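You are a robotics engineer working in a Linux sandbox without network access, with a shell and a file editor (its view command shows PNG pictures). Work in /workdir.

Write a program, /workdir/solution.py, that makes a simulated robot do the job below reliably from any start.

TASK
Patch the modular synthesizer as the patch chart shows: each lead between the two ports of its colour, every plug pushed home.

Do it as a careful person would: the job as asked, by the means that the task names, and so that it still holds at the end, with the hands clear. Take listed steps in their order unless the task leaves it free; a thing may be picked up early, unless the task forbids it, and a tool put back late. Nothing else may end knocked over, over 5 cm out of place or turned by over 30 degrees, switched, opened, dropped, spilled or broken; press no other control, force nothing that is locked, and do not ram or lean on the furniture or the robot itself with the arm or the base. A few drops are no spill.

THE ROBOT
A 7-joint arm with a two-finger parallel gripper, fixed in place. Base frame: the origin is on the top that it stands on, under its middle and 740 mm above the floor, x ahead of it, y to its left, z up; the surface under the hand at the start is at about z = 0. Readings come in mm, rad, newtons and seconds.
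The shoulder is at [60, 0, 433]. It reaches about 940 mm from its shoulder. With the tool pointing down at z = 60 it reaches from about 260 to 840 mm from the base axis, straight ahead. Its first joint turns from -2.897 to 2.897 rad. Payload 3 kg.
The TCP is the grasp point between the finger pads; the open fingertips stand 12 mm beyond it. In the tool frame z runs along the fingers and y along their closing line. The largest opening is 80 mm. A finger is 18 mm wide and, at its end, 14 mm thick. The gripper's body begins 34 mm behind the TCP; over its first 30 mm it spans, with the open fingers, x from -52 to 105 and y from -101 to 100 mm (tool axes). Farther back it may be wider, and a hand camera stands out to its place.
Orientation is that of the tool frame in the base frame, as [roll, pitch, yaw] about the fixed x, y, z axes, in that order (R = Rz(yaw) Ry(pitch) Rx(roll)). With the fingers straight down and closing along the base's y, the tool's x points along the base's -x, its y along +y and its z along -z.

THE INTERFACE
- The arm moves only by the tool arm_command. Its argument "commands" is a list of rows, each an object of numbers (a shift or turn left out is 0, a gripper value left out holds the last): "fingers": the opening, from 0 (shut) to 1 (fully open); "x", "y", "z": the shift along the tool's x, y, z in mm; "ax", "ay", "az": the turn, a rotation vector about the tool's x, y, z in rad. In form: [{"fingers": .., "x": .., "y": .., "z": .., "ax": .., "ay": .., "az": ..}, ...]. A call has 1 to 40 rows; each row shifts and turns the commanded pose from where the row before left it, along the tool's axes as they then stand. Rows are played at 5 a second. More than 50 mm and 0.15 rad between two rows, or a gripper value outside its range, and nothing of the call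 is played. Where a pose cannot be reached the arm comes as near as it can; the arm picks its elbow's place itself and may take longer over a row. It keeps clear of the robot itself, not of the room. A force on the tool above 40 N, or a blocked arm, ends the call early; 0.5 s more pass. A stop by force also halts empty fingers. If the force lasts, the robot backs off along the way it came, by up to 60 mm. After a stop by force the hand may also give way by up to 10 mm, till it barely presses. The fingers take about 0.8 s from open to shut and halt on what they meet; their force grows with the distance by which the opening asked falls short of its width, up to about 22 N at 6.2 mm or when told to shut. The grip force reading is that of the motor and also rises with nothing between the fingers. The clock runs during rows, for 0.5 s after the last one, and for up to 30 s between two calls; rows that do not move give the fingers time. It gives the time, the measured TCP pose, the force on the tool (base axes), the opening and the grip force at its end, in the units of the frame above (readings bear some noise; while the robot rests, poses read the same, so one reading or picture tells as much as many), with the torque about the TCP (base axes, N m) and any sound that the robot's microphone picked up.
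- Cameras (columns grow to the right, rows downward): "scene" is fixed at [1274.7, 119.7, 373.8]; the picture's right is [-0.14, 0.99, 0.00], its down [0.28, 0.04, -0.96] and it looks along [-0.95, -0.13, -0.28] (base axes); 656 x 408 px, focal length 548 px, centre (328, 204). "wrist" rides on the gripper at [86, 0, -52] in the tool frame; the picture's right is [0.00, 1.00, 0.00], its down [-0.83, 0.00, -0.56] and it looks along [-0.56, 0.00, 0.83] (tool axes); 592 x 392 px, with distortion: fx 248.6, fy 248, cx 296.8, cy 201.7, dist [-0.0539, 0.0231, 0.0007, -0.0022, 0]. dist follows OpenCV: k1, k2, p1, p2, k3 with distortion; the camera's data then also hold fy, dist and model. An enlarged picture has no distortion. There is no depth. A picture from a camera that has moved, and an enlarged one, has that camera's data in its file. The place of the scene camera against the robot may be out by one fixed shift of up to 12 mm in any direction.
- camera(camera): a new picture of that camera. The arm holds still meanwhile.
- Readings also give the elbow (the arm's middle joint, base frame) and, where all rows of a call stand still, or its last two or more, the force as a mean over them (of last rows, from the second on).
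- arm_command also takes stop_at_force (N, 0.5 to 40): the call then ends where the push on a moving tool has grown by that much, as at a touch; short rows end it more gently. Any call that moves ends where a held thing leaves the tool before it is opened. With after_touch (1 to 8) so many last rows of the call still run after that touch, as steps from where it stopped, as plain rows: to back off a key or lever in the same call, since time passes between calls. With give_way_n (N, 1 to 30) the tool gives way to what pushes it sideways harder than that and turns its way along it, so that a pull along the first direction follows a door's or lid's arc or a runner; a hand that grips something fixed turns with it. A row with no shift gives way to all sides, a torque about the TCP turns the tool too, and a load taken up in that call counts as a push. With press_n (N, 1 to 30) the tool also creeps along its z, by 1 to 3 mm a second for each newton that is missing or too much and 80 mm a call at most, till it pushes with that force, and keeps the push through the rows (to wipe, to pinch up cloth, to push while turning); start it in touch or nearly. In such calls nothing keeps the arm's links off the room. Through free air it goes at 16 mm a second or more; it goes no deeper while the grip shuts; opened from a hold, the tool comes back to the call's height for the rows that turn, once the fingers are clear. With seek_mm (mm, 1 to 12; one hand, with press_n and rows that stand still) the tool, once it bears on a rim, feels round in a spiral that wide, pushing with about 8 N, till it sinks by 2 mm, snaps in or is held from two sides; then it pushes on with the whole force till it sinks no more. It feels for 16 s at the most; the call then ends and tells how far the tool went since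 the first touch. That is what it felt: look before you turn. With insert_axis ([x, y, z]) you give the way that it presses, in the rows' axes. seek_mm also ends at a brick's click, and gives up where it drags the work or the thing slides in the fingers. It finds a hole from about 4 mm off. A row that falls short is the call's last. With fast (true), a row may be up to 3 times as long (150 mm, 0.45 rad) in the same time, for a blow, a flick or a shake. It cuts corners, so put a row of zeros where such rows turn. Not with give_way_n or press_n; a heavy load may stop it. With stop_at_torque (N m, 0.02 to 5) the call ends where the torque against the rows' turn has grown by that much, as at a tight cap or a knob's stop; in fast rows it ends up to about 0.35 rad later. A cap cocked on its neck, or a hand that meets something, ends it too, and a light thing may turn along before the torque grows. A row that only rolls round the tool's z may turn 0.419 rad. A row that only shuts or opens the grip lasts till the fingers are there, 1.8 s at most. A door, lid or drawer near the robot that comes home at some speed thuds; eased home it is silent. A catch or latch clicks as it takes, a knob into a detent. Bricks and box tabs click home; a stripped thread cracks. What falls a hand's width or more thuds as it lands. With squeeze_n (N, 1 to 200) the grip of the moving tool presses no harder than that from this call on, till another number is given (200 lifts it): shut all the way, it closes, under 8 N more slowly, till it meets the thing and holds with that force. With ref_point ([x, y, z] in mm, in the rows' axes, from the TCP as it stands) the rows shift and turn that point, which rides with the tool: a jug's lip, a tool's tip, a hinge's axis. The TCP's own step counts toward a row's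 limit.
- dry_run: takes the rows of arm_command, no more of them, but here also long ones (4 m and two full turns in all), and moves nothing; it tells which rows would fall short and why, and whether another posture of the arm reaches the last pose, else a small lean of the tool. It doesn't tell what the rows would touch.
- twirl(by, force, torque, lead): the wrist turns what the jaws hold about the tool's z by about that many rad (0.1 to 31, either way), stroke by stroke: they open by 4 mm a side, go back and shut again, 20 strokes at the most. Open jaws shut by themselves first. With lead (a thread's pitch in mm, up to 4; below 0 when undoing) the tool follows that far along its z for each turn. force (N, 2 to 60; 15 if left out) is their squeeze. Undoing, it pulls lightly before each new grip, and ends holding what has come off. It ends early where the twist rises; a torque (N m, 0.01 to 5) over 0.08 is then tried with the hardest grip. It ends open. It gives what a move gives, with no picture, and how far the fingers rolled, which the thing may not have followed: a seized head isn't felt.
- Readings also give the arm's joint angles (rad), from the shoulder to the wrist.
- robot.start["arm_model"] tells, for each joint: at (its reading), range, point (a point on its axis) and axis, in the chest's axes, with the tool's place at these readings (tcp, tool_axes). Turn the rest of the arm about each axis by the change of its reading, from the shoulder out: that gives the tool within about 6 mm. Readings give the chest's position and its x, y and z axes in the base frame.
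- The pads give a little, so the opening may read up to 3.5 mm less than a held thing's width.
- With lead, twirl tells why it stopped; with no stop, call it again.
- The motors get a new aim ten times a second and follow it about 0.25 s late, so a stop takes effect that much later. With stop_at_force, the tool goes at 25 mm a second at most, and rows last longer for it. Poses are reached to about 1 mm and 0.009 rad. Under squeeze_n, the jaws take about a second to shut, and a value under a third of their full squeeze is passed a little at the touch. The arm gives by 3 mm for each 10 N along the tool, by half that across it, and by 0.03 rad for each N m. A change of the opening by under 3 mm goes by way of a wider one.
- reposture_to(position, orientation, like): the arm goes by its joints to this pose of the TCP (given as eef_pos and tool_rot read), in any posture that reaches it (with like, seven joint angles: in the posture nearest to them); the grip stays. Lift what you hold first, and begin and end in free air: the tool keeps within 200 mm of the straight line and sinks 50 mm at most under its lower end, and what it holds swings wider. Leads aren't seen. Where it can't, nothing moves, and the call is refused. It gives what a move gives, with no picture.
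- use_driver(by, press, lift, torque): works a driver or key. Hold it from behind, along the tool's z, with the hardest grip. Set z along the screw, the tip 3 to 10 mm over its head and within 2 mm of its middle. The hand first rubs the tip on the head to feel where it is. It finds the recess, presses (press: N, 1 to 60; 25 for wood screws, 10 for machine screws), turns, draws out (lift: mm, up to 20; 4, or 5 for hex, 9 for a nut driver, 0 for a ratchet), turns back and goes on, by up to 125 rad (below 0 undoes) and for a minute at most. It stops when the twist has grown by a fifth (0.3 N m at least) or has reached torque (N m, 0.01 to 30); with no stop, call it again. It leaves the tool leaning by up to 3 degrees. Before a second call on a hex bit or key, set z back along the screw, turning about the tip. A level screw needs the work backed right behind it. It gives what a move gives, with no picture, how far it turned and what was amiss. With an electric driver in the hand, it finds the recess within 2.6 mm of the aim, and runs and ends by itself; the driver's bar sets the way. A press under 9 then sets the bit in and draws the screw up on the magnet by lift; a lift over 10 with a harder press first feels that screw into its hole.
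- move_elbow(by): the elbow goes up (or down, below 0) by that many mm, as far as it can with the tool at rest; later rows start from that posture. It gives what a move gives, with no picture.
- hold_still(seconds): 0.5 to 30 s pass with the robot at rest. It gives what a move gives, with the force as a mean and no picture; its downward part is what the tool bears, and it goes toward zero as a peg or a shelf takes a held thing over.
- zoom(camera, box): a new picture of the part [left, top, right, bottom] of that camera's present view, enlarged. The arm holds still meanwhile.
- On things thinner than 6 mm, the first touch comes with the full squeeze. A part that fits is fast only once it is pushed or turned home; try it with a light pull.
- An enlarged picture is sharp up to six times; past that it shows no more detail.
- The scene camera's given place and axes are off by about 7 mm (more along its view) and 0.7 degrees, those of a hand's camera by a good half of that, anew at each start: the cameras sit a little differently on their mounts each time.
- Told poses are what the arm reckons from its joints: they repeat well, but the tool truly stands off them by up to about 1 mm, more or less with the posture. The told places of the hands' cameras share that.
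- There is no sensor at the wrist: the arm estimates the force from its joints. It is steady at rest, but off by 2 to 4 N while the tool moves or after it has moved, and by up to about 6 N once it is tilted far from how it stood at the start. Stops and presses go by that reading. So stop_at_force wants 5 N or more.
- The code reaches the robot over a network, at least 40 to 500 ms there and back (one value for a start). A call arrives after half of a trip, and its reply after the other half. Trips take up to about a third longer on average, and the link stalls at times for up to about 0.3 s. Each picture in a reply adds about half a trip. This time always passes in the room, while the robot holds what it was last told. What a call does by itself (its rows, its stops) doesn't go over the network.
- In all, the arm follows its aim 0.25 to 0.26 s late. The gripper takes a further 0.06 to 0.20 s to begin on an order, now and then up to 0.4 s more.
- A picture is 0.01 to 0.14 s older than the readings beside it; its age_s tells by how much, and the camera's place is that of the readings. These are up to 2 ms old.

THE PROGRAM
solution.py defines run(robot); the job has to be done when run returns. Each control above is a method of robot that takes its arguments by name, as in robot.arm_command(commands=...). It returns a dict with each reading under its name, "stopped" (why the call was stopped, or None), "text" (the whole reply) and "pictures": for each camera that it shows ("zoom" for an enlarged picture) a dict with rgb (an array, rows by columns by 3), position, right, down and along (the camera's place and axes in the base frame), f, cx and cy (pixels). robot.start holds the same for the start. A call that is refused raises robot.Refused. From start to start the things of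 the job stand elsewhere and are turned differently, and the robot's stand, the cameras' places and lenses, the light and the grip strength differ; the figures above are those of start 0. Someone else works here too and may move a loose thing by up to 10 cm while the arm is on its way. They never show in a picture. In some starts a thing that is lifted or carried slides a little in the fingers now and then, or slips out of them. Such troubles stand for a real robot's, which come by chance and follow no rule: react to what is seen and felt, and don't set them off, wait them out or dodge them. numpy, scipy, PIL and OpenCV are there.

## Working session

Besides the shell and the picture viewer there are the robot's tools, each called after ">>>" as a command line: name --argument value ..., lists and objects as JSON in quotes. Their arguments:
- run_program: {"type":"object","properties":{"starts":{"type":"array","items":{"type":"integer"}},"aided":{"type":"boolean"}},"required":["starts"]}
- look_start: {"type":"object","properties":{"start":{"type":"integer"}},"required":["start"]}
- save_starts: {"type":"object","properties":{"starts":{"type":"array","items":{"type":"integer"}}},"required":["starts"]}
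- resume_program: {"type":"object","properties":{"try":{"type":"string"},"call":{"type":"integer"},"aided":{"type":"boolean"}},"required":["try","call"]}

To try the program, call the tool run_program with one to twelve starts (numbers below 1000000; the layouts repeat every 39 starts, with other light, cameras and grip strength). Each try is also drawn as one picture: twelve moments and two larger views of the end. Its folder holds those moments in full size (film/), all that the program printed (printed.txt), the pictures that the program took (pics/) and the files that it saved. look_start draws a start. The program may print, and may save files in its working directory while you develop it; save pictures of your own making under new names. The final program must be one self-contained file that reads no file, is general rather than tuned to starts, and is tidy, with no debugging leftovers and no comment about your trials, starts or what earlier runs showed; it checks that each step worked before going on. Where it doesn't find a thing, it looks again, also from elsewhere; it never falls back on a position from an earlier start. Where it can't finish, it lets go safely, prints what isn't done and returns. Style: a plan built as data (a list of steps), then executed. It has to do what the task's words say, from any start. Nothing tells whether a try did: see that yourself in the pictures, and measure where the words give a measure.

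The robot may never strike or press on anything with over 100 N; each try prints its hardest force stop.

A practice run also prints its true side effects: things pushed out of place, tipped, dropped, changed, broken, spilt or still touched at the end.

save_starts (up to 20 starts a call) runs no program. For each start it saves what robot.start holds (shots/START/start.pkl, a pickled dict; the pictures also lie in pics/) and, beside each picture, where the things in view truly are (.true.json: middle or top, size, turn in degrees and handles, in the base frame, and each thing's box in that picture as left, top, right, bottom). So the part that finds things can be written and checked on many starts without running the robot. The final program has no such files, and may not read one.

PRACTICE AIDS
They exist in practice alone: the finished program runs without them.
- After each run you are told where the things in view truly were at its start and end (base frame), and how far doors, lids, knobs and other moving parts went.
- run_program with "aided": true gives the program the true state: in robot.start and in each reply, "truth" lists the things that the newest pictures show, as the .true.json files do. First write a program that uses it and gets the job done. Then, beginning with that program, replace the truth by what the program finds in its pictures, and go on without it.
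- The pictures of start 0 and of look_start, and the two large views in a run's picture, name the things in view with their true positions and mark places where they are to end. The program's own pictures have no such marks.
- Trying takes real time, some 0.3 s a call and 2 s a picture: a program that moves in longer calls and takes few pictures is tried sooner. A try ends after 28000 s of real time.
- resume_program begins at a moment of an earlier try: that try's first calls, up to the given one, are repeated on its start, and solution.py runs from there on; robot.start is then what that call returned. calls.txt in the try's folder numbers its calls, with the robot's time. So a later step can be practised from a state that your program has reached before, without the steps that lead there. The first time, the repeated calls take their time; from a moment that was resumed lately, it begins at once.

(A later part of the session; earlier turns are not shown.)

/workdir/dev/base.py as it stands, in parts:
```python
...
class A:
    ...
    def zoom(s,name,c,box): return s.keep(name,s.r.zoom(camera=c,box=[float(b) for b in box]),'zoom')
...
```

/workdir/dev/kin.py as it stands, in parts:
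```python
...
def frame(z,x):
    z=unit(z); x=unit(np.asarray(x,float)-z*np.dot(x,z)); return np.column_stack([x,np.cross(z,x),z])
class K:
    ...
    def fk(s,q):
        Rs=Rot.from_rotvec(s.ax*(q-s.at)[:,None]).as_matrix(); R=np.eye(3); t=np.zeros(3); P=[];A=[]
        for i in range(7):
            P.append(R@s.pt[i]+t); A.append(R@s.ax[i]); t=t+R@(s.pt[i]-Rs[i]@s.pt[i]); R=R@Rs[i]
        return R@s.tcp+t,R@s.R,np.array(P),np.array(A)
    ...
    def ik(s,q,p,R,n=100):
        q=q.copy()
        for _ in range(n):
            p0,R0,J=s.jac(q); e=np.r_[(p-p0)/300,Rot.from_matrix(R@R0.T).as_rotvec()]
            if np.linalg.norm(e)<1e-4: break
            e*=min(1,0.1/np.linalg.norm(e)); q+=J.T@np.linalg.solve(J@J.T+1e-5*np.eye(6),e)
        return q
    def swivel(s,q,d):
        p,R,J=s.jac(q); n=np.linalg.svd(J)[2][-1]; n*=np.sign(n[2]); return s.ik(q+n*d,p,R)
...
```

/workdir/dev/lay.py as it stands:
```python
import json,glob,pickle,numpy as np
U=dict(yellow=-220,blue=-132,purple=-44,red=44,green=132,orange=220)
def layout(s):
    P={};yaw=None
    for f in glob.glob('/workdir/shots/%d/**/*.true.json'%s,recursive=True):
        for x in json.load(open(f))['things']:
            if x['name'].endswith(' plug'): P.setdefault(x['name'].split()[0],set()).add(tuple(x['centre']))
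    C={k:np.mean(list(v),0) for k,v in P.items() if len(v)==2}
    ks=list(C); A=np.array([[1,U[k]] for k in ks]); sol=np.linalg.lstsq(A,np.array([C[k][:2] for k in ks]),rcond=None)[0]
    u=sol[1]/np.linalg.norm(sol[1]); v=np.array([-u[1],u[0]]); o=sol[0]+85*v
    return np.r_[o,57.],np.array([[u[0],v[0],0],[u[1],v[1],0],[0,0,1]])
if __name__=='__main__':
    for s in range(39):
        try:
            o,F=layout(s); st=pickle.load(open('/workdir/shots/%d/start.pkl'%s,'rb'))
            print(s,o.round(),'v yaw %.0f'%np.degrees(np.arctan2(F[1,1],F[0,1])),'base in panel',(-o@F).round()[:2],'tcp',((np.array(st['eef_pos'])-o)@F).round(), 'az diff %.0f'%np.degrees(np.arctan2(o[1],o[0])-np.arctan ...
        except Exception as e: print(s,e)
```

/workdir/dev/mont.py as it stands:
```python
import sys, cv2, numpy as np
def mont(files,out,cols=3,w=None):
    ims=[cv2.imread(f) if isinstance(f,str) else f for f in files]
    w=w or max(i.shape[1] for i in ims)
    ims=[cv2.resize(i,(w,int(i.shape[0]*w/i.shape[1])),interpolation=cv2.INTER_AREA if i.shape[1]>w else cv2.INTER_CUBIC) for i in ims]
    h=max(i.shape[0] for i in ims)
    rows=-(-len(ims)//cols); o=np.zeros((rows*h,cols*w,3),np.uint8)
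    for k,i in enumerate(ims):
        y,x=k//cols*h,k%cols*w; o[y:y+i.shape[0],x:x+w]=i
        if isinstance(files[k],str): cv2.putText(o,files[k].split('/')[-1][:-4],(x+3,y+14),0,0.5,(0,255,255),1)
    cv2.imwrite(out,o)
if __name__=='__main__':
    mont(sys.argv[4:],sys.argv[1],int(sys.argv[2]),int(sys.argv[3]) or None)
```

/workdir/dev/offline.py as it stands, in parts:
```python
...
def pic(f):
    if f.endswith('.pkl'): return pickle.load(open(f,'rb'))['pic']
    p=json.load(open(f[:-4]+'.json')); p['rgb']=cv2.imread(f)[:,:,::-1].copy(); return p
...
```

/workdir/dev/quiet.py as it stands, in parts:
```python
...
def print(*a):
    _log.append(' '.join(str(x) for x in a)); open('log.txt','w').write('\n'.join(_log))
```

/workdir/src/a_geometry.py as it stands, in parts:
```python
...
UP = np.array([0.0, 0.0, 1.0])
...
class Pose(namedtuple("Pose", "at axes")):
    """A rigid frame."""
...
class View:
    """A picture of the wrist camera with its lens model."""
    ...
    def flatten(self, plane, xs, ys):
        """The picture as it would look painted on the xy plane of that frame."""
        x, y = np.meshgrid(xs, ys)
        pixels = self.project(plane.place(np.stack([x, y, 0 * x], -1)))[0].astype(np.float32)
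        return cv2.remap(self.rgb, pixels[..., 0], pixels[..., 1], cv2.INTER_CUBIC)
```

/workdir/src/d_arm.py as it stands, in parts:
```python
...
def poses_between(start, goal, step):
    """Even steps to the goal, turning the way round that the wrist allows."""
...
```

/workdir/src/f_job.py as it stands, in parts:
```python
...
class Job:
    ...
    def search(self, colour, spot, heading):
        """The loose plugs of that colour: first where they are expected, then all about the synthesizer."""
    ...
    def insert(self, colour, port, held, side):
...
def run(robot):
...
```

```bash
cd /workdir; for s in 0 10; do echo == $s; grep -v '  cand\|  move' runs/014_start$s/log.txt | cut -c1-260 | head -30; done; echo == 6; grep -v '  cand' runs/014_start6/log.txt | cut -c1-260 | tail -n +14
```

```text
== 0
ORDER -1
STEP Step(action='survey', arguments=()) 0.0
match 0.867 [ 494. -112.   57.]
match 0.733 [ 494. -110.   57.]
adjust [10, 12, 8, 4, 8, 12, 12] [-1.88 -1.2  -0.96] [-6.39 -1.77 -2.24] [ 494.32 -113.82   57.12   -3.14] 0.266
adjust [10, 12, 8, 4, 8, 12, 12] [-1.9  -1.2  -0.97] [-6.39 -1.71 -2.26] [ 494.32 -113.83   57.13    3.14] 0.236
chart 852 714 [ 29.12 219.63 109.65] [-0.08 -0.86  0.5 ]
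read 62.6 259.0 [('r', 241, 164), ('r', 179, 164), ('o', 491, 164), ('y', 241, 207), ('y', 366, 164), ('g', 178, 207), ('g', 303, 164), ('b', 304, 207), ('b', 428, 164), ('p', 366, 207), ('p', 491, 207)]
read 62.4 259.0 [('r', 241, 164), ('r', 179, 164), ('o', 429, 207), ('o', 491, 164), ('y', 241, 207), ('y', 366, 164), ('g', 179, 207), ('g', 304, 164), ('b', 304, 207), ('b', 429, 164), ('p', 491, 207), ('p', 366, 207)]
read 62.4 259.0 [('r', 179, 164), ('r', 241, 164), ('y', 241, 207), ('y', 366, 164), ('g', 179, 207), ('g', 304, 164), ('b', 304, 207), ('b', 429, 164), ('p', 366, 207), ('p', 491, 207)]
red (Port(column=0, row=0), Port(column=1, row=0)) [([ 22.07, -74.35, -41.36]), ([ 66.12, -74.25, -41.31])]
orange (Port(column=4, row=1), Port(column=5, row=0)) [([242.52, -74.26, -41.4 ]), ([198.41, -74.46, -41.23])]
yellow (Port(column=1, row=1), Port(column=3, row=0)) [([-199.1 ,  -74.42,  -42.74]), ([-241.3 ,  -74.36,  -39.51])]
green (Port(column=0, row=1), Port(column=2, row=0)) [([154.03, -74.08, -40.99]), ([110.14, -74.01, -40.75])]
blue (Port(column=2, row=1), Port(column=4, row=0)) [([-110.14,  -74.42,  -40.63]), ([-154.4 ,  -74.19,  -41.23])]
purple (Port(column=3, row=1), Port(column=5, row=1)) [([-22.12, -74.22, -40.69]), ([-66.05, -74.37, -41.1 ])]
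STEP Step(action='plug_in', arguments=('orange', Port(column=4, row=1))) 25.0
SETBACK a pose is out of reach
snap 1 setback
Traceback (most recent call last):
  File "solution.py", line 917, in attempt
    return getattr(job, step.action)(*step.arguments) or True
           ~~~~~~~~~~~~~~~~~~~~~~~~~^^^^^^^^^^^^^^^^^
  File "solution.py", line 871, in plug_in
    plugs, silhouettes = self.search(colour, spot, lean)
                         ~~~~~~~~~~~^^^^^^^^^^^^^^^^^^^^
  File "solution.py", line 789, in search
    plugs, silhouettes = self.loose_plugs(self.look_around(place, heading), colour)
                                          ~~~~~~~~~~~~~~~~^^^^^^^^^^^^^^^^
  File "solution.py", line 781, in look_around
== 10
ORDER -1
STEP Step(action='survey', arguments=()) 0.0
match 0.895 [506. 114.  57.]
match 0.803 [504. 114.  57.]
adjust [11, 12, 9, 3, 7, 12, 12] [-1.79 -1.77 -8.5 ] [ 5.3  -3.21  5.01] [501.09 110.64  57.35   0.  ] 0.204
adjust [11, 12, 9, 3, 7, 12, 12] [-1.84 -1.78 -8.51] [ 5.31 -3.1   5.04] [501.08 110.57  57.35   0.  ] 0.256
chart 1081 915 [ 40.42 218.8   99.49] [-0.09 -0.86  0.5 ]
read 62.8 270.0 [('b', 311, 218), ('b', 437, 175), ('p', 374, 218), ('p', 499, 218)]
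read 62.6 270.0 [('g', 311, 175), ('b', 311, 218), ('b', 436, 175), ('p', 374, 218), ('p', 499, 218)]
read 62.6 270.0 [('r', 186, 175), ('g', 186, 218), ('b', 311, 218), ('p', 374, 218), ('p', 499, 218)]
SETBACK the chart couldn't be read
snap 1 setback
STEP Step(action='survey', arguments=()) 30.2
match 0.863 [500. 110.  57.]
match 0.823 [500. 110.  57.]
adjust [11, 12, 7, 4, 7, 12, 12] [-1.92 -1.29 -8.14] [ 6.54 -2.98  5.78] [500.99 110.49  57.17  -0.  ] 0.278
adjust [11, 12, 7, 4, 7, 12, 12] [-1.9  -1.31 -8.15] [ 6.49 -3.02  5.81] [500.99 110.48  57.18  -0.  ] 0.299
chart 1043 895 [ 46.17 218.77 102.47] [-0.09 -0.86  0.5 ]
read 62.4 267.0 [('g', 181, 215), ('b', 306, 215), ('b', 430, 173), ('p', 368, 215), ('p', 493, 215)]
read 62.6 267.0 [('b', 306, 215), ('p', 368, 215), ('p', 493, 215)]
read 62.4 267.0 [('b', 306, 215), ('p', 368, 215), ('p', 493, 215)]
SETBACK the chart couldn't be read
snap 2 setback
STEP Step(action='survey', arguments=()) 65.2
match 0.865 [500. 110.  57.]
match 0.828 [500. 110.  57.]
adjust [11, 12, 7, 4, 7, 12, 12] [-2.09 -1.69 -7.99] [ 5.13 -2.59  6.35] [500.98 110.58  56.92  -0.  ] 0.344
adjust [11, 12, 7, 4, 7, 12, 12] [-2.07 -1.72 -7.99] [ 5.08 -2.65  6.36] [500.97 110.59  56.92  -0.  ] 0.373
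chart 1051 905 [ 40.67 220.48 103.17] [-0.09 -0.86  0.5 ]
read 62.6 266.0 [('g', 311, 171), ('b', 311, 214), ('b', 436, 171), ('p', 499, 214), ('p', 374, 214)]
== 6
adjust [10, 12, 7, 7, 12, 12] [ 1.58 -0.02  4.94] [-3.92  6.11  1.68] [491.86  -4.94  56.16   3.12] 0.408
adjust [10, 12, 7, 7, 12, 12] [ 1.58 -0.01  4.97] [-3.91  6.09  1.66] [491.87  -4.97  56.13   3.12] 0.411
chart 937 829 [ 40.72 211.95 108.1 ] [ 0.02 -0.86  0.5 ]
read 62.8 260.5 [('y', 263, 208), ('y', 388, 166), ('g', 200, 208), ('b', 326, 208), ('b', 451, 166), ('p', 514, 209), ('p', 389, 208)]
read 62.8 260.0 [('r', 200, 165), ('y', 263, 208), ('y', 388, 165), ('g', 200, 208), ('g', 325, 165), ('b', 326, 208), ('b', 451, 165), ('p', 388, 208), ('p', 513, 208)]
read 62.8 260.0 [('r', 200, 165), ('r', 263, 165), ('y', 263, 208), ('y', 388, 165), ('g', 200, 208), ('b', 326, 208), ('b', 451, 165), ('p', 388, 208), ('p', 513, 208)]
SETBACK the chart couldn't be read
snap 1 setback
  move [342. 146. 253.] 2 miss 0.7 0.000 F 1 [ 0.81 -0.15 -0.03  2.81 -0.88  0.99 -0.56]
STEP Step(action='survey', arguments=()) 27.9
  move [342. 147. 450.] 5 miss 0.8 0.002 F 1 [ 0.9  -0.6  -0.02  2.65 -0.68  1.48 -0.95]
  move [340. 146. 450.] 13 miss 0.5 0.004 F 1 [ 0.6  -0.7  -0.12  2.64 -0.06  1.3   0.14]
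match 0.874 [490.  -4.  57.]
  move [532.  -4. 296.] 7 miss 2.5 0.010 F 1 [ 0.36  0.33 -0.39  2.    0.1   1.44 -0.09]
match 0.829 [492.  -6.  57.]
  move [496. 106. 256.] 11 miss 2.3 0.001 F 1 [ 0.57  0.16 -0.17  2.37 -0.62  0.99 -0.69]
  move [409.  46. 259.] 5 miss 1.4 0.004 F 1 [ 0.73  0.16 -0.1   2.61 -1.06  1.4  -0.35]
  move [492. -17. 292.] 3 miss 1.0 0.004 F 1 [ 0.67  0.32 -0.28  2.33 -1.04  1.51 -0.49]
  move [578.  40. 259.] 3 miss 1.0 0.004 F 2 [ 0.6   0.66 -0.25  1.81 -0.74  1.63 -0.6 ]
  move [640. 123. 231.] 4 miss 1.0 0.005 F 0 [ 0.47  0.75 -0.15  1.51 -0.36  1.5  -0.56]
  move [353. 133. 231.] 8 miss 0.9 0.007 F 1 [ 0.69 -0.08  0.03  2.81 -0.98  0.91 -0.5 ]
adjust [10, 12, 7, 3, 7, 12, 12] [1.65 1.22 5.21] [-0.53  6.63  0.91] [491.65  -4.74  56.28   3.12] 0.281
adjust [10, 12, 7, 3, 7, 12, 12] [1.65 1.25 5.22] [-0.46  6.64  0.93] [491.65  -4.73  56.27   3.12] 0.291
chart 983 879 [ 44.59 211.6  108.95] [ 0.02 -0.87  0.5 ]
read 62.8 260.0 [('r', 259, 165), ('y', 259, 208), ('y', 384, 165), ('g', 196, 208), ('b', 322, 208), ('b', 447, 165), ('p', 509, 208), ('p', 384, 208)]
read 62.6 260.0 [('r', 259, 165), ('r', 197, 165), ('y', 259, 208), ('y', 384, 165), ('g', 196, 208), ('g', 321, 165), ('b', 322, 208), ('b', 447, 165), ('p', 509, 208), ('p', 384, 208)]
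read 62.6 260.0 [('r', 259, 165), ('r', 197, 165), ('y', 259, 208), ('y', 384, 165), ('g', 196, 208), ('g', 321, 165), ('b', 322, 208), ('b', 447, 165), ('p', 384, 208), ('p', 509, 208)]
SETBACK the chart couldn't be read
snap 2 setback
  move [344. 151. 253.] 2 miss 0.4 0.000 F 2 [ 0.73 -0.14  0.06  2.8  -0.87  0.98 -0.56]
STEP Step(action='survey', arguments=()) 57.5
  move [344. 151. 450.] 5 miss 1.0 0.001 F 1 [ 0.81 -0.59  0.06  2.64 -0.65  1.45 -0.97]
  move [338. 150. 450.] 13 miss 1.1 0.009 F 1 [ 0.52 -0.69 -0.02  2.64 -0.01  1.29  0.09]
match 0.869 [490.  -4.  57.]
  move [532.  -4. 296.] 7 miss 2.8 0.011 F 1 [ 0.26  0.31 -0.28  1.99  0.06  1.45 -0.06]
match 0.827 [492.  -4.  57.]
  move [492. 108. 256.] 12 miss 0.1 0.009 F 1 [ 0.47  0.14 -0.05  2.4  -0.65  0.99 -0.68]
  move [407.  45. 259.] 6 miss 0.4 0.002 F 1 [ 0.62  0.15  0.01  2.63 -1.11  1.4  -0.34]
  move [492. -15. 292.] 3 miss 2.3 0.006 F 2 [ 0.57  0.3  -0.16  2.35 -1.08  1.52 -0.47]
  move [577.  45. 259.] 3 miss 1.7 0.004 F 1 [ 0.53  0.63 -0.14  1.83 -0.81  1.65 -0.57]
  move [635. 130. 231.] 5 miss 0.8 0.005 F 1 [ 0.41  0.72 -0.04  1.53 -0.43  1.5  -0.54]
  move [349. 130. 231.] 8 miss 1.2 0.001 F 1 [ 0.58 -0.09  0.13  2.83 -1.    0.89 -0.51]
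adjust [10, 12, 7, 4, 8, 12, 12] [1.26 1.27 4.72] [ 0.1   8.53 -0.11] [491.42  -4.43  56.98   3.12] 0.286
adjust [10, 12, 7, 4, 8, 12, 12] [1.28 1.25 4.71] [ 0.05  8.5  -0.12] [491.41  -4.43  56.98   3.12] 0.297
chart 986 872 [ 49.43 211.05 108.94] [ 0.02 -0.87  0.5 ]
read 62.6 260.0 [('r', 254, 165), ('r', 192, 165), ('o', 504, 166), ('y', 254, 208), ('y', 379, 165), ('g', 191, 208), ('g', 317, 165), ('b', 317, 208), ('b', 442, 166), ('p', 504, 209), ('p', 379, 208)]
read 62.6 259.833 [('r', 254, 165), ('r', 192, 165), ('o', 442, 208), ('o', 504, 166), ('y', 254, 208), ('y', 379, 165), ('g', 192, 207), ('g', 317, 165), ('b', 317, 208), ('b', 441, 166), ('p', 504, 209), ('p', 379, 208)]
read 62.6 260.0 [('r', 192, 165), ('r', 254, 165), ('y', 254, 208), ('y', 379, 165), ('g', 192, 207), ('b', 317, 208), ('b', 441, 166), ('p', 503, 209), ('p', 379, 208)]
red (Port(column=0, row=0), Port(column=1, row=0)) [([ 21.7 , -74.23, -40.97]), ([ 65.73, -74.37, -40.89])]
orange (Port(column=4, row=1), Port(column=5, row=0)) [([245.84, -75.3 , -45.48]), ([198.04, -75.07, -41.12])]
yellow (Port(column=1, row=1), Port(column=3, row=0)) [([-199.24,  -73.89,  -41.94]), ([-247.03,  -74.04,  -47.6 ])]
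green (Port(column=0, row=1), Port(column=2, row=0)) [([153.73, -74.66, -40.65]), ([109.81, -74.58, -40.91])]
blue (Port(column=2, row=1), Port(column=4, row=0)) [([-154.91,  -74.11,  -42.66]), ([-110.58,  -74.19,  -41.97])]
purple (Port(column=3, row=1), Port(column=5, row=1)) [([-22.32, -74.36, -41.63]), ([-66.48, -74.32, -42.59])]
STEP Step(action='plug_in', arguments=('purple', Port(column=5, row=1))) 83.3
  move [623. 102. 156.] 12 miss 0.4 0.004 F 1 [ 0.4   0.63 -0.1   1.93 -0.65  0.92 -0.74]
  move [539. 169. 201.] 3 miss 0.5 0.006 F 1 [ 0.51  0.42 -0.02  2.14 -0.62  0.99 -0.61]
  move [453. 105. 156.] 3 miss 1.6 0.006 F 1 [ 0.49  0.33 -0.07  2.47 -0.77  0.78 -0.45]
  move [516.  90.  97.] 6 miss 1.1 0.010 F 2 [ 0.52  0.67 -0.1   2.13 -0.84  0.98 -0.41]
pick purple [-22.3  -73.92 -41.44] [-0.    1.    0.01] refit [ 0.11 -0.03 -0.02] [1. 1. 1. 1.] held Plug(front=([ 5.86,  0.  , 22.96]), axis=([0.68, 0.  , 0.73]))
  move [516.  90.  39.] 3 miss 0.6 0.005 F 1 [ 0.52  0.82 -0.1   2.06 -0.87  0.92 -0.35]
  move [516.  90.  27.] 2 miss 0.6 0.009 F 2 [ 0.52  0.86 -0.11  2.04 -0.88  0.9  -0.32]
snap 3 grip
grip 9.6 [-0.35  0.27 -0.41]
approach [((2.0), -45), ((3.0), -60), ((4.2), 45), ((4.8), -75)]
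  move [349. 161. 237.] 20 miss 0.5 0.005 F 1 [ 0.58 -0.22 -0.06  2.92  2.64  0.33 -2.85]
  move [345. -29. 117.] 19 miss 1.1 0.004 F 1 [ 0.14  0.3  -0.43  2.89  2.06  0.87 -3.08]
held [-0.02 -0.74 -0.24] -1.831 20 0.65 0.173
  move [345. -28. 102.] 2 miss 0.8 0.006 F 0 [ 0.14  0.38 -0.41  2.86  2.11  0.89 -3.11]
  move [345. -28.  94.] 1 miss 0.9 0.008 F 0 [ 0.15  0.4  -0.4   2.85  2.13  0.89 -3.12]
press 15 {'seek_mm': 4} stopped in row 3: it sank and bears again, or is held from two sides; the commanded pose is now the measured one ['the tool went since the first touch: [-0.4, 0.2, -12.9]', 'heard: snap']
seek [-0.12  0.2  17.34] [-1.15 -0.77 -0.64] True
snap 4 in
  move [324. -48. 110.] 4 miss 0.9 0.000 F 2 [ 0.1   0.34 -0.48  2.9   2.01  0.91 -3.14]
  move [323. -48. 290.] 4 miss 108.0 0.003 F 1 [ 0.12 -0.09 -0.53  3.03  1.76  0.64 -2.89]
SETBACK a pose is out of reach
snap 5 setback
STOP stopped in row 1: the arm was blocked (forearm on something outside); the commanded pose is now the measured one [317.5 -48.5 179. ]
Traceback (most recent call last):
  File "solution.py", line 917, in attempt
    return getattr(job, step.action)(*step.arguments) or True
           ~~~~~~~~~~~~~~~~~~~~~~~~~^^^^^^^^^^^^^^^^^
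  File "solution.py", line 892, in plug_in
    arm.move(arm.pose.at_height(TRAVEL_HEIGHT))
    ~~~~~~~~^^^^^^^^^^^^^^^^^^^^^^^^^^^^^^^^^^^
  File "solution.py", line 541, in move
    raise Setback("a pose is out of reach")
<run_path>.Setback: a pose is out of reach

During handling of the above exception, another exception occurred:

Traceback (most recent call last):
  File "solution.py", line 955, in run
    try: _run(robot)
         ~~~~^^^^^^^
  File "solution.py", line 931, in run
    if not attempt(job, step):
           ~~~~~~~^^^^^^^^^^^
  File "solution.py", line 921, in attempt
    job.recover()
    ~~~~~~~~~~~^^
  File "solution.py", line 901, in recover
    self.arm.move(self.arm.pose.shifted(-self.arm.pose.axes[:, 2] * 30), step=15)
    ~~~~~~~~~~~~~^^^^^^^^^^^^^^^^^^^^^^^^^^^^^^^^^^^^^^^^^^^^^^^^^^^^^^^^^^^^^^^^
  File "solution.py", line 537, in move
    raise Setback(f"a move was stopped ({self.state['stopped']})")
<run_path>.Setback: a move was stopped (stopped in row 1: the arm was blocked (forearm on something outside); the commanded pose is now the measured one)

real time 201.727
```

```bash
cd /workdir; grep -v '  cand\|  move' runs/014_start13/log.txt | cut -c1-260 | tail -n +14; python3 dev/mont.py view/m.png 4 480 runs/014_start6/s*.png runs/014_start13/s*.png
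```

```text
green (Port(column=0, row=1), Port(column=2, row=0)) [([153.87, -74.15, -40.53]), ([109.91, -74.11, -40.42])]
blue (Port(column=2, row=1), Port(column=4, row=0)) [([-153.91,  -74.46,  -40.22]), ([-109.91,  -74.29,  -40.57])]
purple (Port(column=3, row=1), Port(column=5, row=1)) []
STEP Step(action='plug_in', arguments=('orange', Port(column=4, row=1))) 26.4
pick orange [197.85 -73.9  -40.1 ] [-0.    1.    0.03] refit [-0.05 -0.04 -0.04] [1.   1.   1.   0.96] held Plug(front=([ 5.76,  0.  , 23.05]), axis=([0.64, 0.  , 0.77]))
snap 1 grip
grip 9.7 [ 0.09 -0.21  0.35]
approach [((2.3), -45), ((2.3), 45), ((4.9), -75), ((6.3), -60)]
held [ 0.01 -0.12  0.03] 0.159 20 0.25 0.928
SETBACK the orange plug isn't in the fingers as it should be
snap 2 setback
STEP Step(action='plug_in', arguments=('orange', Port(column=4, row=1))) 67.4
pick orange [ 73.79 -19.45   5.26] [ 0.47  0.88 -0.02] refit [-0.31 -0.36  0.46] [0.93 0.89 0.95 0.96] held Plug(front=([ 5.27,  0.  , 23.72]), axis=([0.64, 0.  , 0.77]))
snap 3 grip
grip 9.5 [-0.8  -0.24 -0.14]
approach [((2.2), -45), ((2.2), 45), ((4.8), -75), ((5.8), -60)]
held [0.72 0.67 1.17] 0.918 20 0.55 0.276
press 15 {'seek_mm': 4} stopped in row 3: it sank and bears again, or is held from two sides; the commanded pose is now the measured one ['the tool went since the first touch: [0.1, -0.9, -5.9]', 'heard: snap']
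seek [ 0.27  0.47 16.25] [0.29 0.29 0.19] True
snap 4 in
snap 5 done
STEP Step(action='plug_in', arguments=('orange', Port(column=5, row=0))) 112.9
pick orange [ 42.11 -88.2  -36.55] [ 0.23 -0.7  -0.68] refit [-0.07 -0.11 -0.27] [1.   1.   1.   0.96] held Plug(front=([ 8.99,  0.  , 17.43]), axis=([0.74, 0.  , 0.67]))
snap 6 grip
grip 9.7 [-0.05 -0.1   0.28]
approach [((0.2), -180), ((0.4), 165), ((0.4), -165), ((1.0), 150)]
SETBACK a pose is out of reach
snap 7 setback
Traceback (most recent call last):
  File "solution.py", line 917, in attempt
    return getattr(job, step.action)(*step.arguments) or True
           ~~~~~~~~~~~~~~~~~~~~~~~~~^^^^^^^^^^^^^^^^^
  File "solution.py", line 885, in plug_in
    arm.move(arm.pose.shifted(UP * 70 + unit((self.jack(other) - plug.front) * [1, 1, 0]) * 15),
    ~~~~~~~~^^^^^^^^^^^^^^^^^^^^^^^^^^^^^^^^^^^^^^^^^^^^^^^^^^^^^^^^^^^^^^^^^^^^^^^^^^^^^^^^^^^^
  File "solution.py", line 541, in move
    raise Setback("a pose is out of reach")
<run_path>.Setback: a pose is out of reach

During handling of the above exception, another exception occurred:

Traceback (most recent call last):
  File "solution.py", line 955, in run
    try: _run(robot)
         ~~~~^^^^^^^
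  File "solution.py", line 931, in run
    if not attempt(job, step):
           ~~~~~~~^^^^^^^^^^^
  File "solution.py", line 921, in attempt
    job.recover()
    ~~~~~~~~~~~^^
  File "solution.py", line 901, in recover
    self.arm.move(self.arm.pose.shifted(-self.arm.pose.axes[:, 2] * 30), step=15)
    ~~~~~~~~~~~~~^^^^^^^^^^^^^^^^^^^^^^^^^^^^^^^^^^^^^^^^^^^^^^^^^^^^^^^^^^^^^^^^
  File "solution.py", line 541, in move
    raise Setback("a pose is out of reach")
<run_path>.Setback: a pose is out of reach

real time 247.641
```

View /workdir/view/m.png

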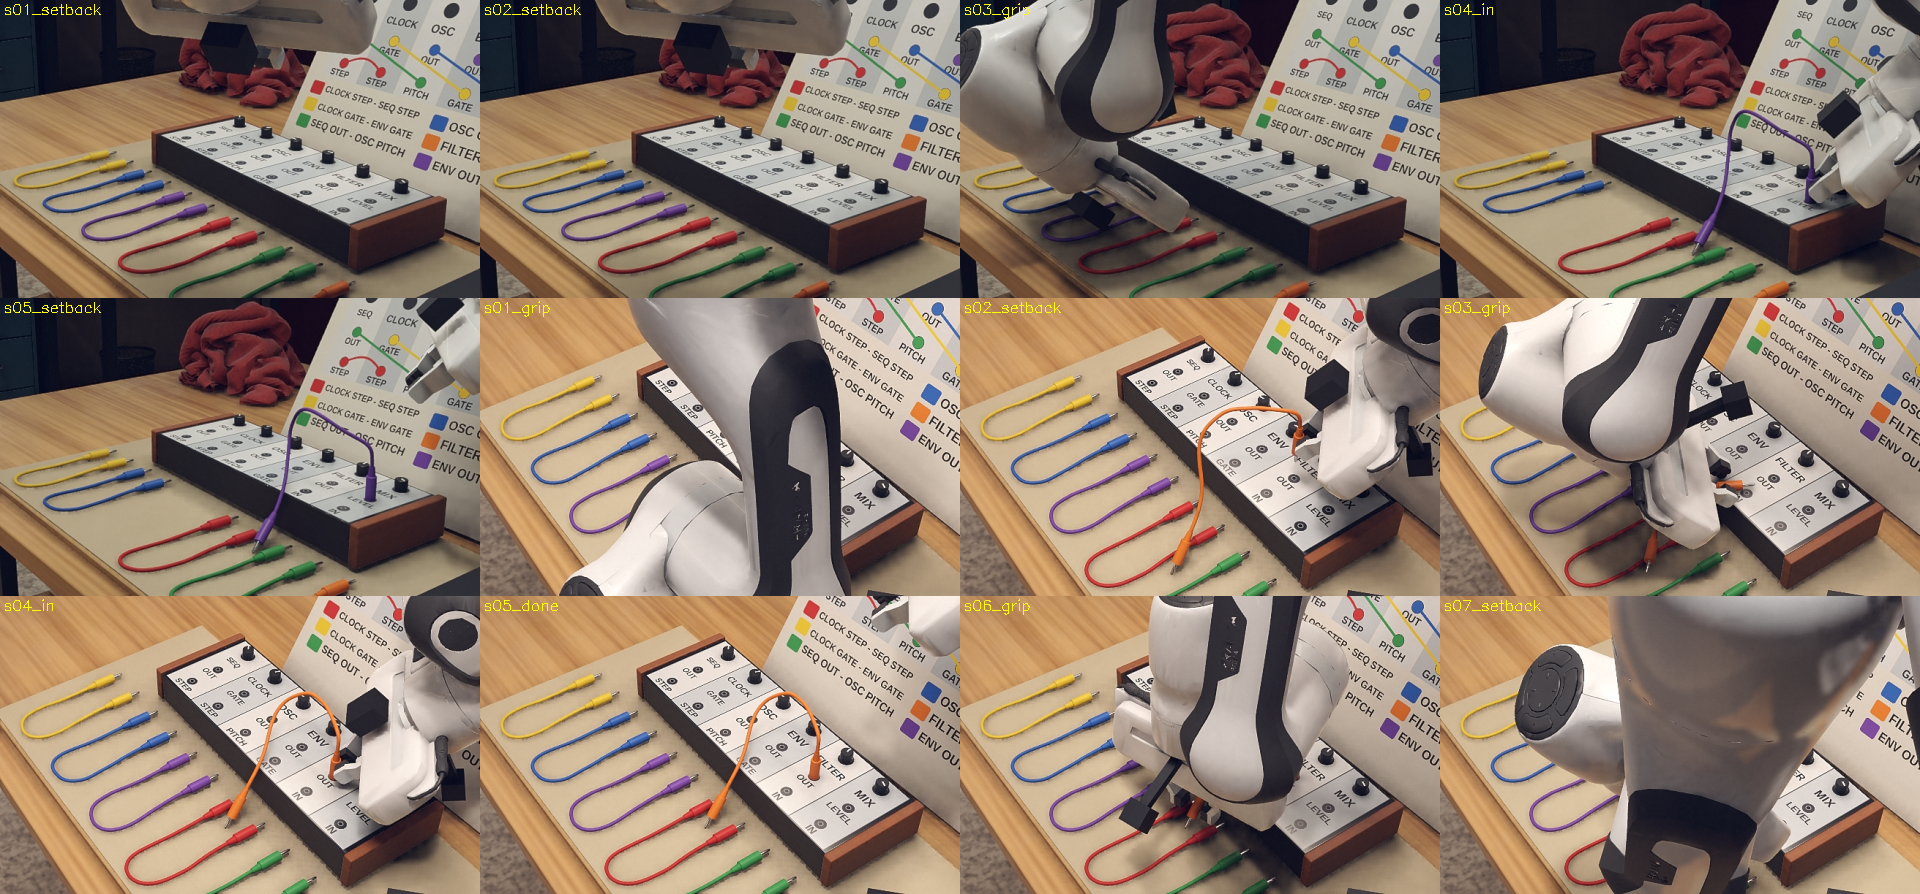

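```bash
cd /workdir; grep '  move' runs/014_start13/log.txt | tail -9 | cut -c1-150; grep '  move' runs/014_start0/log.txt | tail -2 | cut -c1-150; cat > dev/k2.py <<'E'
import sys; sys.path.insert(0,'dev')
from kin import *
st=pickle.load(open('shots/0/start.pkl','rb')); k=K(st)
rng=np.random.default_rng(0)
def best(p,R):
    out={}
    for q7 in (-3.3,-2,0,1.5):
      for sw in (-1,0,1):
        az=np.arctan2(p[1],p[0]); q=k.ik(np.array([az+sw,0.7,-sw,2.2,0,.9,q7]),p,R,60)
        p0,R0,P,_=k.fk(q)
        if np.linalg.norm(p0-p)>1: continue
        for d in (0.25,-0.25):
            r=q
            for i in range(4):
                for w in (0,-1,1):
                    t=r.copy(); t[4]=(t[4]+np.pi)%(2*np.pi)-np.pi; t[6]=(t[6]+np.pi)%(2*np.pi)-np.pi+2*np.pi*w
                    m=np.minimum(t-k.lim[:,0],k.lim[:,1]-t).min(); e=k.fk(t)[2][3][2]
                    if m>0.08 and e>430:
                        b='-' if t[6]<-1.2 else '+'; out[b]=max(out.get(b,0),e)
                r=k.swivel(r,d)
    return out
for th,name in ((42,'A42'),(-80,'B80')):
  print(name,'  lean az:',list(range(0,360,45)))
  for x in (357,470,632):
    for y in (-115,100):
        row=[]
        for az in range(0,360,45):
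            h=np.array([np.cos(np.radians(az)),np.sin(np.radians(az)),0]); t=np.radians(abs(th))
            o=best(np.array([x,y,85.]),frame(-h*np.sin(t)-Z*np.cos(t),h if th>0 else Z))
            row.append('%-10s'%(' '.join('%s%d'%(a,b/10) for a,b in o.items()) or '.'))
        print(x,'%4d'%y,' '.join(row),flush=True)
E
time python3 dev/k2.py
```

```text
  move [270. 440. 155.] 3 miss 1.0 0.003 F 2 [0.26 0.54 0.75 2.41 0.79 0.34 0.94]
  move [224. 363. 155.] 9 miss 0.7 0.007 F 2 [0.18 0.38 0.83 2.64 1.19 0.34 0.59]
  move [330. 379. 200.] 3 miss 0.3 0.002 F 3 [0.18 0.31 0.64 2.46 0.81 0.59 0.84]
  move [342. 485. 155.] 3 miss 0.8 0.004 F 2 [0.41 0.62 0.55 2.16 0.65 0.49 1.04]
  move [276. 377. 108.] 8 miss 1.1 0.007 F 2 [ 0.93  0.45  0.07  2.55 -0.26  0.14  1.7 ]
  move [276. 377.  50.] 3 miss 0.8 0.002 F 2 [ 1.    0.64 -0.    2.47 -0.27  0.04  1.73]
  move [276. 377.  38.] 2 miss 0.3 0.002 F 4 [ 1.02  0.68 -0.01  2.45 -0.27  0.02  1.73]
  move [246. 269. 114.] 17 miss 61.3 0.175 F 5 [ 2.52  0.75 -0.97  2.62  0.2   0.54  2.07]
  move [204. 334. 153.] 2 miss 28.9 0.000 F 4 [ 2.53  0.75 -0.97  2.62  0.19  0.54  2.07]
  move [360.  -3. 155.] 10 miss 80.5 0.562 F 2 [ 0.56 -0.28 -0.24  3.03 -1.4   0.81 -0.55]
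  move [336.  37. 253.] 3 miss 26.2 0.000 F 3 [ 0.82 -0.33 -0.5   3.03 -1.42  0.9  -0.54]
A42   lean az: [0, 45, 90, 135, 180, 225, 270, 315]
357 -115 -66        -67 +55    -68 +56    -68        -68        -68 +57    -67        -66       
357  100 -66        -66        -67 +56    -68 +56    -68        -68        -68 +52    -67       
470 -115 -61        -63 +52    -65 +56    -66        -66        -66 +53    -64        -62       
470  100 -61        -62        -64 +55    -66 +54    -66        -66        -65 +46    -63       
632 -115 -50        -54        +54        -61 +54    -61 +53    -61 +49    -57        -52       
632  100 -50        -52        -53 +51    +54        +53 -61    -61 +54    -59        -54       
B80   lean az: [0, 45, 90, 135, 180, 225, 270, 315]
357 -115 +54        +57        +59        +58        +57        +59        +57        +55       
357  100 +55        +55        +58        +59        +57        +58        +59        +57       
470 -115 +47        +53        +58        +59        +59        +59        +54        +49       
470  100 +48        +49        +55        +59        +59        +59        +58        +53       
632 -115 .          .          +52        +57        +57        +55        +46        .         
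632  100 .          .          +47        +55        +57        +57        +51        .         
real	0m11.676s
user	0m11.462s
sys	0m0.110s
```

```bash
cd /workdir; cat > dev/k3.py <<'E'
exec(open('dev/offline.py').read())
import kin,re
k=kin.K(pickle.load(open('shots/13/start.pkl','rb')))
Q=[np.array(re.search(r'\[([^\[]*)\]$',l.strip()).group(1).split(),float) for l in open('runs/014_start13/log.txt') if l.startswith('  move')]
for W in (np.ones(7),):
  for a,b in list(zip(Q,Q[1:]))[:26]:
    A=Pose(*k.fk(a)[:2]); B=Pose(*k.fk(b)[:2]); q=a
    for p in poses_between(A,B,20): q=k.ik(q,p.at,p.axes)
    print(b,q-b)
E
python3 dev/k3.py; ls runs/014_start13/pics | grep zoom | head -20; python3 dev/mont.py view/m.png 3 592 $(for f in runs/014_start{6,13}/pics/*zoom.png; do python3 -c "
import json,sys;p=json.load(open('$f'[:-4]+'.json'));import cv2
if cv2.imread('$f').shape[1]<600: print('$f')"; done) runs/014_start10/pics/0{07,09,11}_wrist.png
```

```text
[ 1.07 -0.63 -0.09  2.6  -0.03  1.28  0.16] [-0.01  0.    0.01  0.    0.01 -0.   -0.01]
[ 1.01  0.41 -0.2   1.84  0.1   1.5   0.01] [-0.   -0.    0.01  0.   -0.   -0.    0.  ]
[ 1.21  0.24  0.05  2.25 -0.65  1.04 -0.68] [ 0.04 -0.   -0.04  0.    0.01 -0.01 -0.01]
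[ 1.44  0.24  0.01  2.49 -1.09  1.44 -0.38] [-0.05  0.    0.05 -0.   -0.01  0.01  0.  ]
[ 1.32  0.38 -0.09  2.2  -1.06  1.58 -0.51] [ 0.02  0.   -0.02  0.    0.   -0.   -0.  ]
[ 1.29  0.75 -0.06  1.62 -0.81  1.75 -0.6 ] [ 0.01  0.   -0.01  0.    0.01 -0.01 -0.  ]
[ 1.18  0.88  0.04  1.27 -0.47  1.63 -0.53] [ 0. -0. -0.  0.  0. -0. -0.]
[ 1.32  0.02  0.21  2.7  -0.99  0.92 -0.52] [-0.01  0.    0.01 -0.   -0.    0.    0.  ]
[ 1.29  0.26  0.07  2.58 -0.76  0.81 -0.33] [-0.06  0.    0.06 -0.   -0.02  0.01  0.01]
[ 1.4   0.08  0.26  2.67 -0.5   0.93 -0.3 ] [ 0.02 -0.   -0.02  0.    0.   -0.   -0.  ]
[ 1.4   0.04  0.29  2.96 -0.59  0.72 -0.12] [ 0.02 -0.   -0.02  0.    0.   -0.   -0.  ]
[ 1.39  0.52  0.13  2.52 -0.85  1.02 -0.04] [ 0.01 -0.   -0.01  0.    0.   -0.   -0.  ]
[ 1.4   0.71  0.1   2.43 -0.92  0.95  0.05] [ 0.01 -0.   -0.01  0.    0.   -0.   -0.  ]
[ 1.4   0.74  0.09  2.41 -0.94  0.93  0.06] [ 0. -0. -0.  0.  0. -0. -0.]
[ 1.42  0.   -0.1   2.66  2.44  0.26 -2.66] [-1.22  0.3   0.96  0.3  -2.71 -0.88  2.31]
[ 1.08  0.36 -0.36  2.69  2.13  0.74 -2.9 ] [ 0.02  0.   -0.02  0.    0.    0.01  0.  ]
[ 1.06  0.26 -0.4   2.75  2.04  0.7  -2.87] [-0. -0.  0. -0. -0. -0. -0.]
[ 0.7   0.36  0.61  2.51 -0.95  0.95 -0.24] [ 1.76  0.2  -1.6   0.07  0.92 -0.33 -0.65]
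[ 0.77  0.16  0.83  2.62 -0.63  0.99 -0.25] [-0.  0.  0. -0. -0.  0.  0.]
[ 0.77  0.12  0.83  2.9  -0.73  0.78 -0.07] [ 0.01 -0.   -0.    0.    0.   -0.   -0.  ]
[ 0.66  0.61  0.51  2.19 -0.8   1.34 -0.11] [ 0.05 -0.01 -0.05  0.    0.02 -0.02 -0.02]
[ 0.72  0.77  0.45  2.1  -0.86  1.31 -0.01] [-0.  0.  0. -0. -0.  0.  0.]
[ 0.73  0.8   0.43  2.1  -0.88  1.3  -0.  ] [-0.  0.  0. -0. -0.  0.  0.]
[ 0.51  0.    0.81  2.66  2.4   0.26 -2.62] [-0.07  0.24 -0.23  0.28 -2.85 -0.89  2.44]
[ 0.28  0.38  0.37  2.65  2.12  0.52 -3.07] [-0.06  0.01  0.05 -0.    0.   -0.02 -0.02]
[ 0.29  0.43  0.34  2.63  2.15  0.54 -3.14] [-0.01  0.    0.01 -0.    0.   -0.   -0.  ]
034_zoom.json
034_zoom.png
040_zoom.json
040_zoom.png
042_zoom.json
042_zoom.png
057_zoom.json
057_zoom.png
063_zoom.json
063_zoom.png
068_zoom.json
068_zoom.png
073_zoom.json
073_zoom.png
093_zoom.json
093_zoom.png
097_zoom.json
097_zoom.png[ WARN:0@0.027] global loadsave.cpp:275 findDecoder imread_('runs/014_start10/pics/007_wrist.png'): can't open/read file: check file path/integrity
Traceback (most recent call last):
  File "/workdir/dev/mont.py", line 13, in <module>
    mont(sys.argv[4:],sys.argv[1],int(sys.argv[2]),int(sys.argv[3]) or None)
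    ~~~~^^^^^^^^^^^^^^^^^^^^^^^^^^^^^^^^^^^^^^^^^^^^^^^^^^^^^^^^^^^^^^^^^^^^
  File "/workdir/dev/mont.py", line 5, in mont
    ims=[cv2.resize(i,(w,int(i.shape[0]*w/i.shape[1])),interpolation=cv2.INTER_AREA if i.shape[1]>w else cv2.INTER_CUBIC) for i in ims]
                             ^^^^^^^
AttributeError: 'NoneType' object has no attribute 'shape'
```

View /workdir/view/m.png

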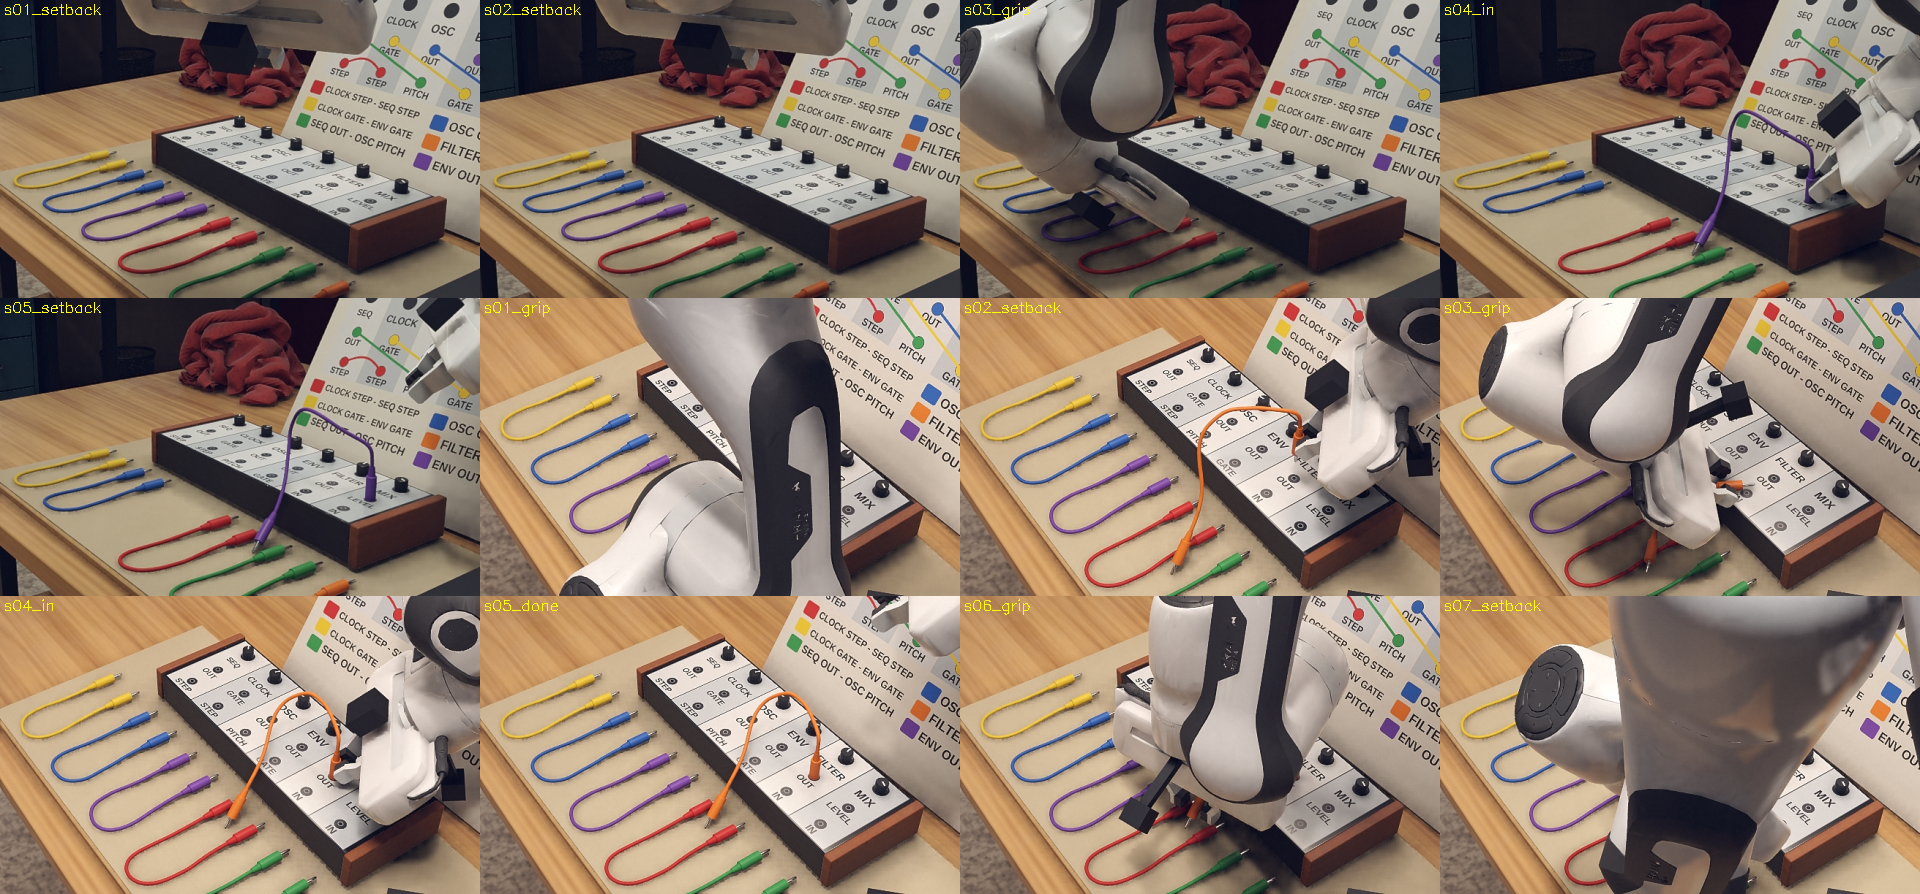

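```bash
cd /workdir; ls runs/014_start10/pics | grep png | head -9 | tr '\n' ' '; python3 - <<'E'
import glob,cv2,subprocess
fs=[f for f in sorted(glob.glob('runs/014_start*/pics/*zoom.png')) if cv2.imread(f).shape[1]<600]
w=sorted(glob.glob('runs/014_start10/pics/*wrist.png'))
print(fs)
subprocess.run(['python3','dev/mont.py','view/m.png','3','592']+fs+w[4:7])
E
```

```text
000_scene.png 000_wrist.png 003_wrist.png 006_wrist.png 009_wrist.png 011_wrist.png 013_wrist.png 016_wrist.png 018_wrist.png ['runs/014_start13/pics/040_zoom.png', 'runs/014_start13/pics/063_zoom.png', 'runs/014_start6/pics/088_zoom.png']
```

View /workdir/view/m.png

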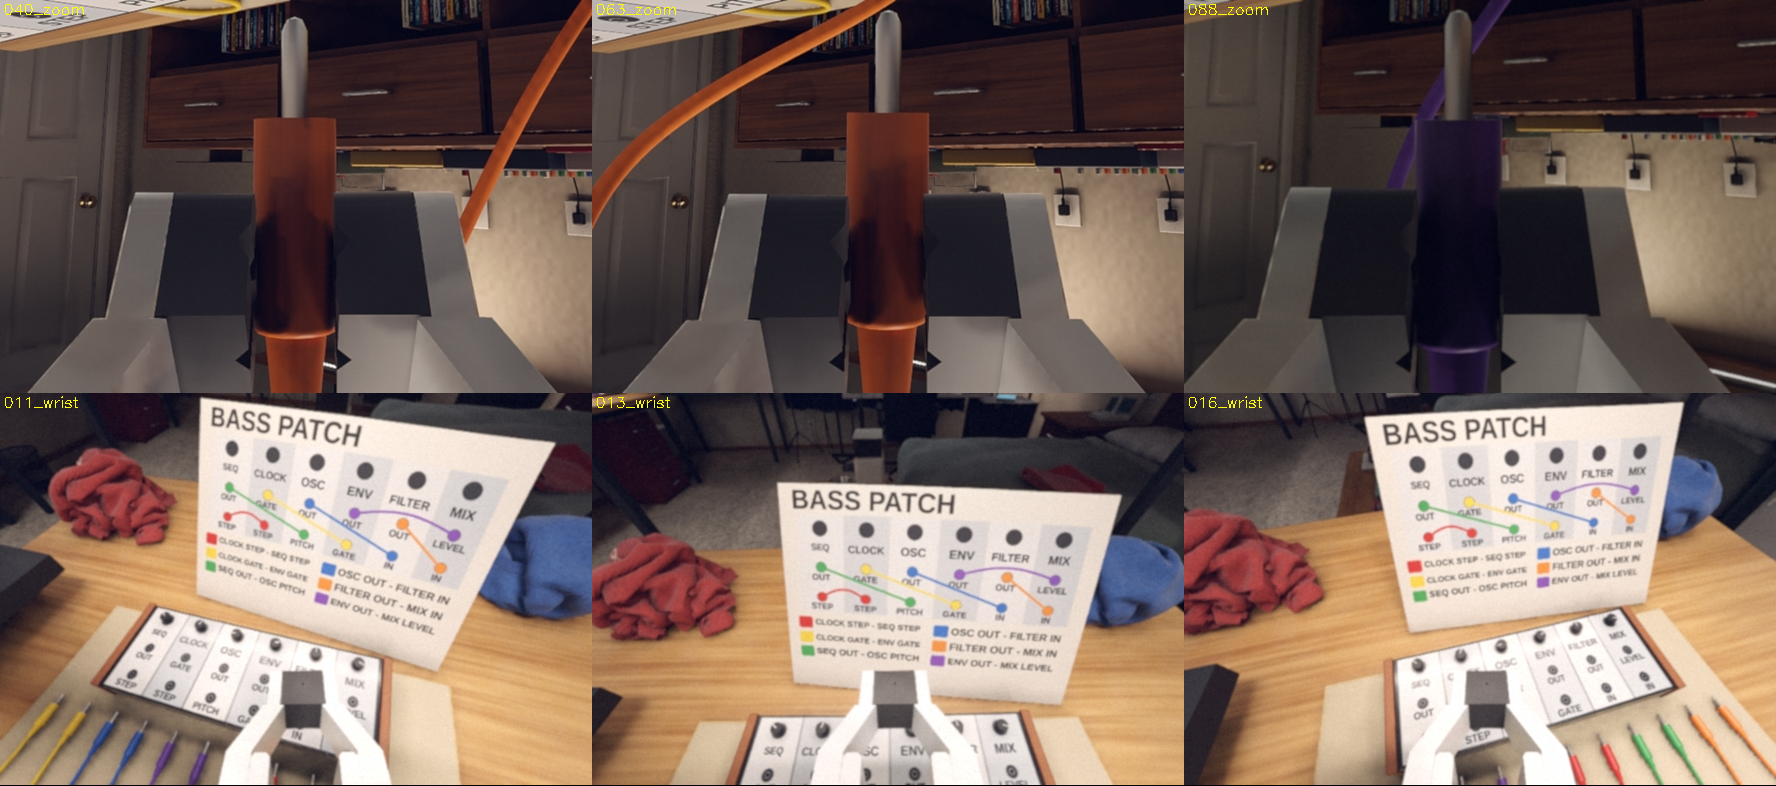

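```bash
cd /workdir; cat > dev/t6.py <<'E'
exec(open('dev/offline.py').read())
ims=[]
for s in (0,10,13):
    fs=sorted(glob.glob('runs/014_start%d/pics/*wrist.png'%s))
    for f in (fs[2],fs[8] if s!=10 else fs[7]):
        v=View(pic(f)); xs=np.arange(-100,400,1.); ys=np.arange(-250,250,1.)
        im=v.flatten(Pose(UP*100,np.eye(3)),xs,ys)[:,:,::-1].copy(); im=(255*(im/255.)**0.6).astype(np.uint8)
        for t in range(0,500,50): im[t,::4]=(0,255,0); im[::4,t]=(0,255,0)
        cv2.circle(im,(100,250),4,(0,0,255),-1); ims.append(im)
cv2.imwrite('view/m.png',np.vstack([np.hstack(ims[0::2]),np.hstack(ims[1::2])]))
E
python3 dev/t6.py
```

```text
(no output)
```

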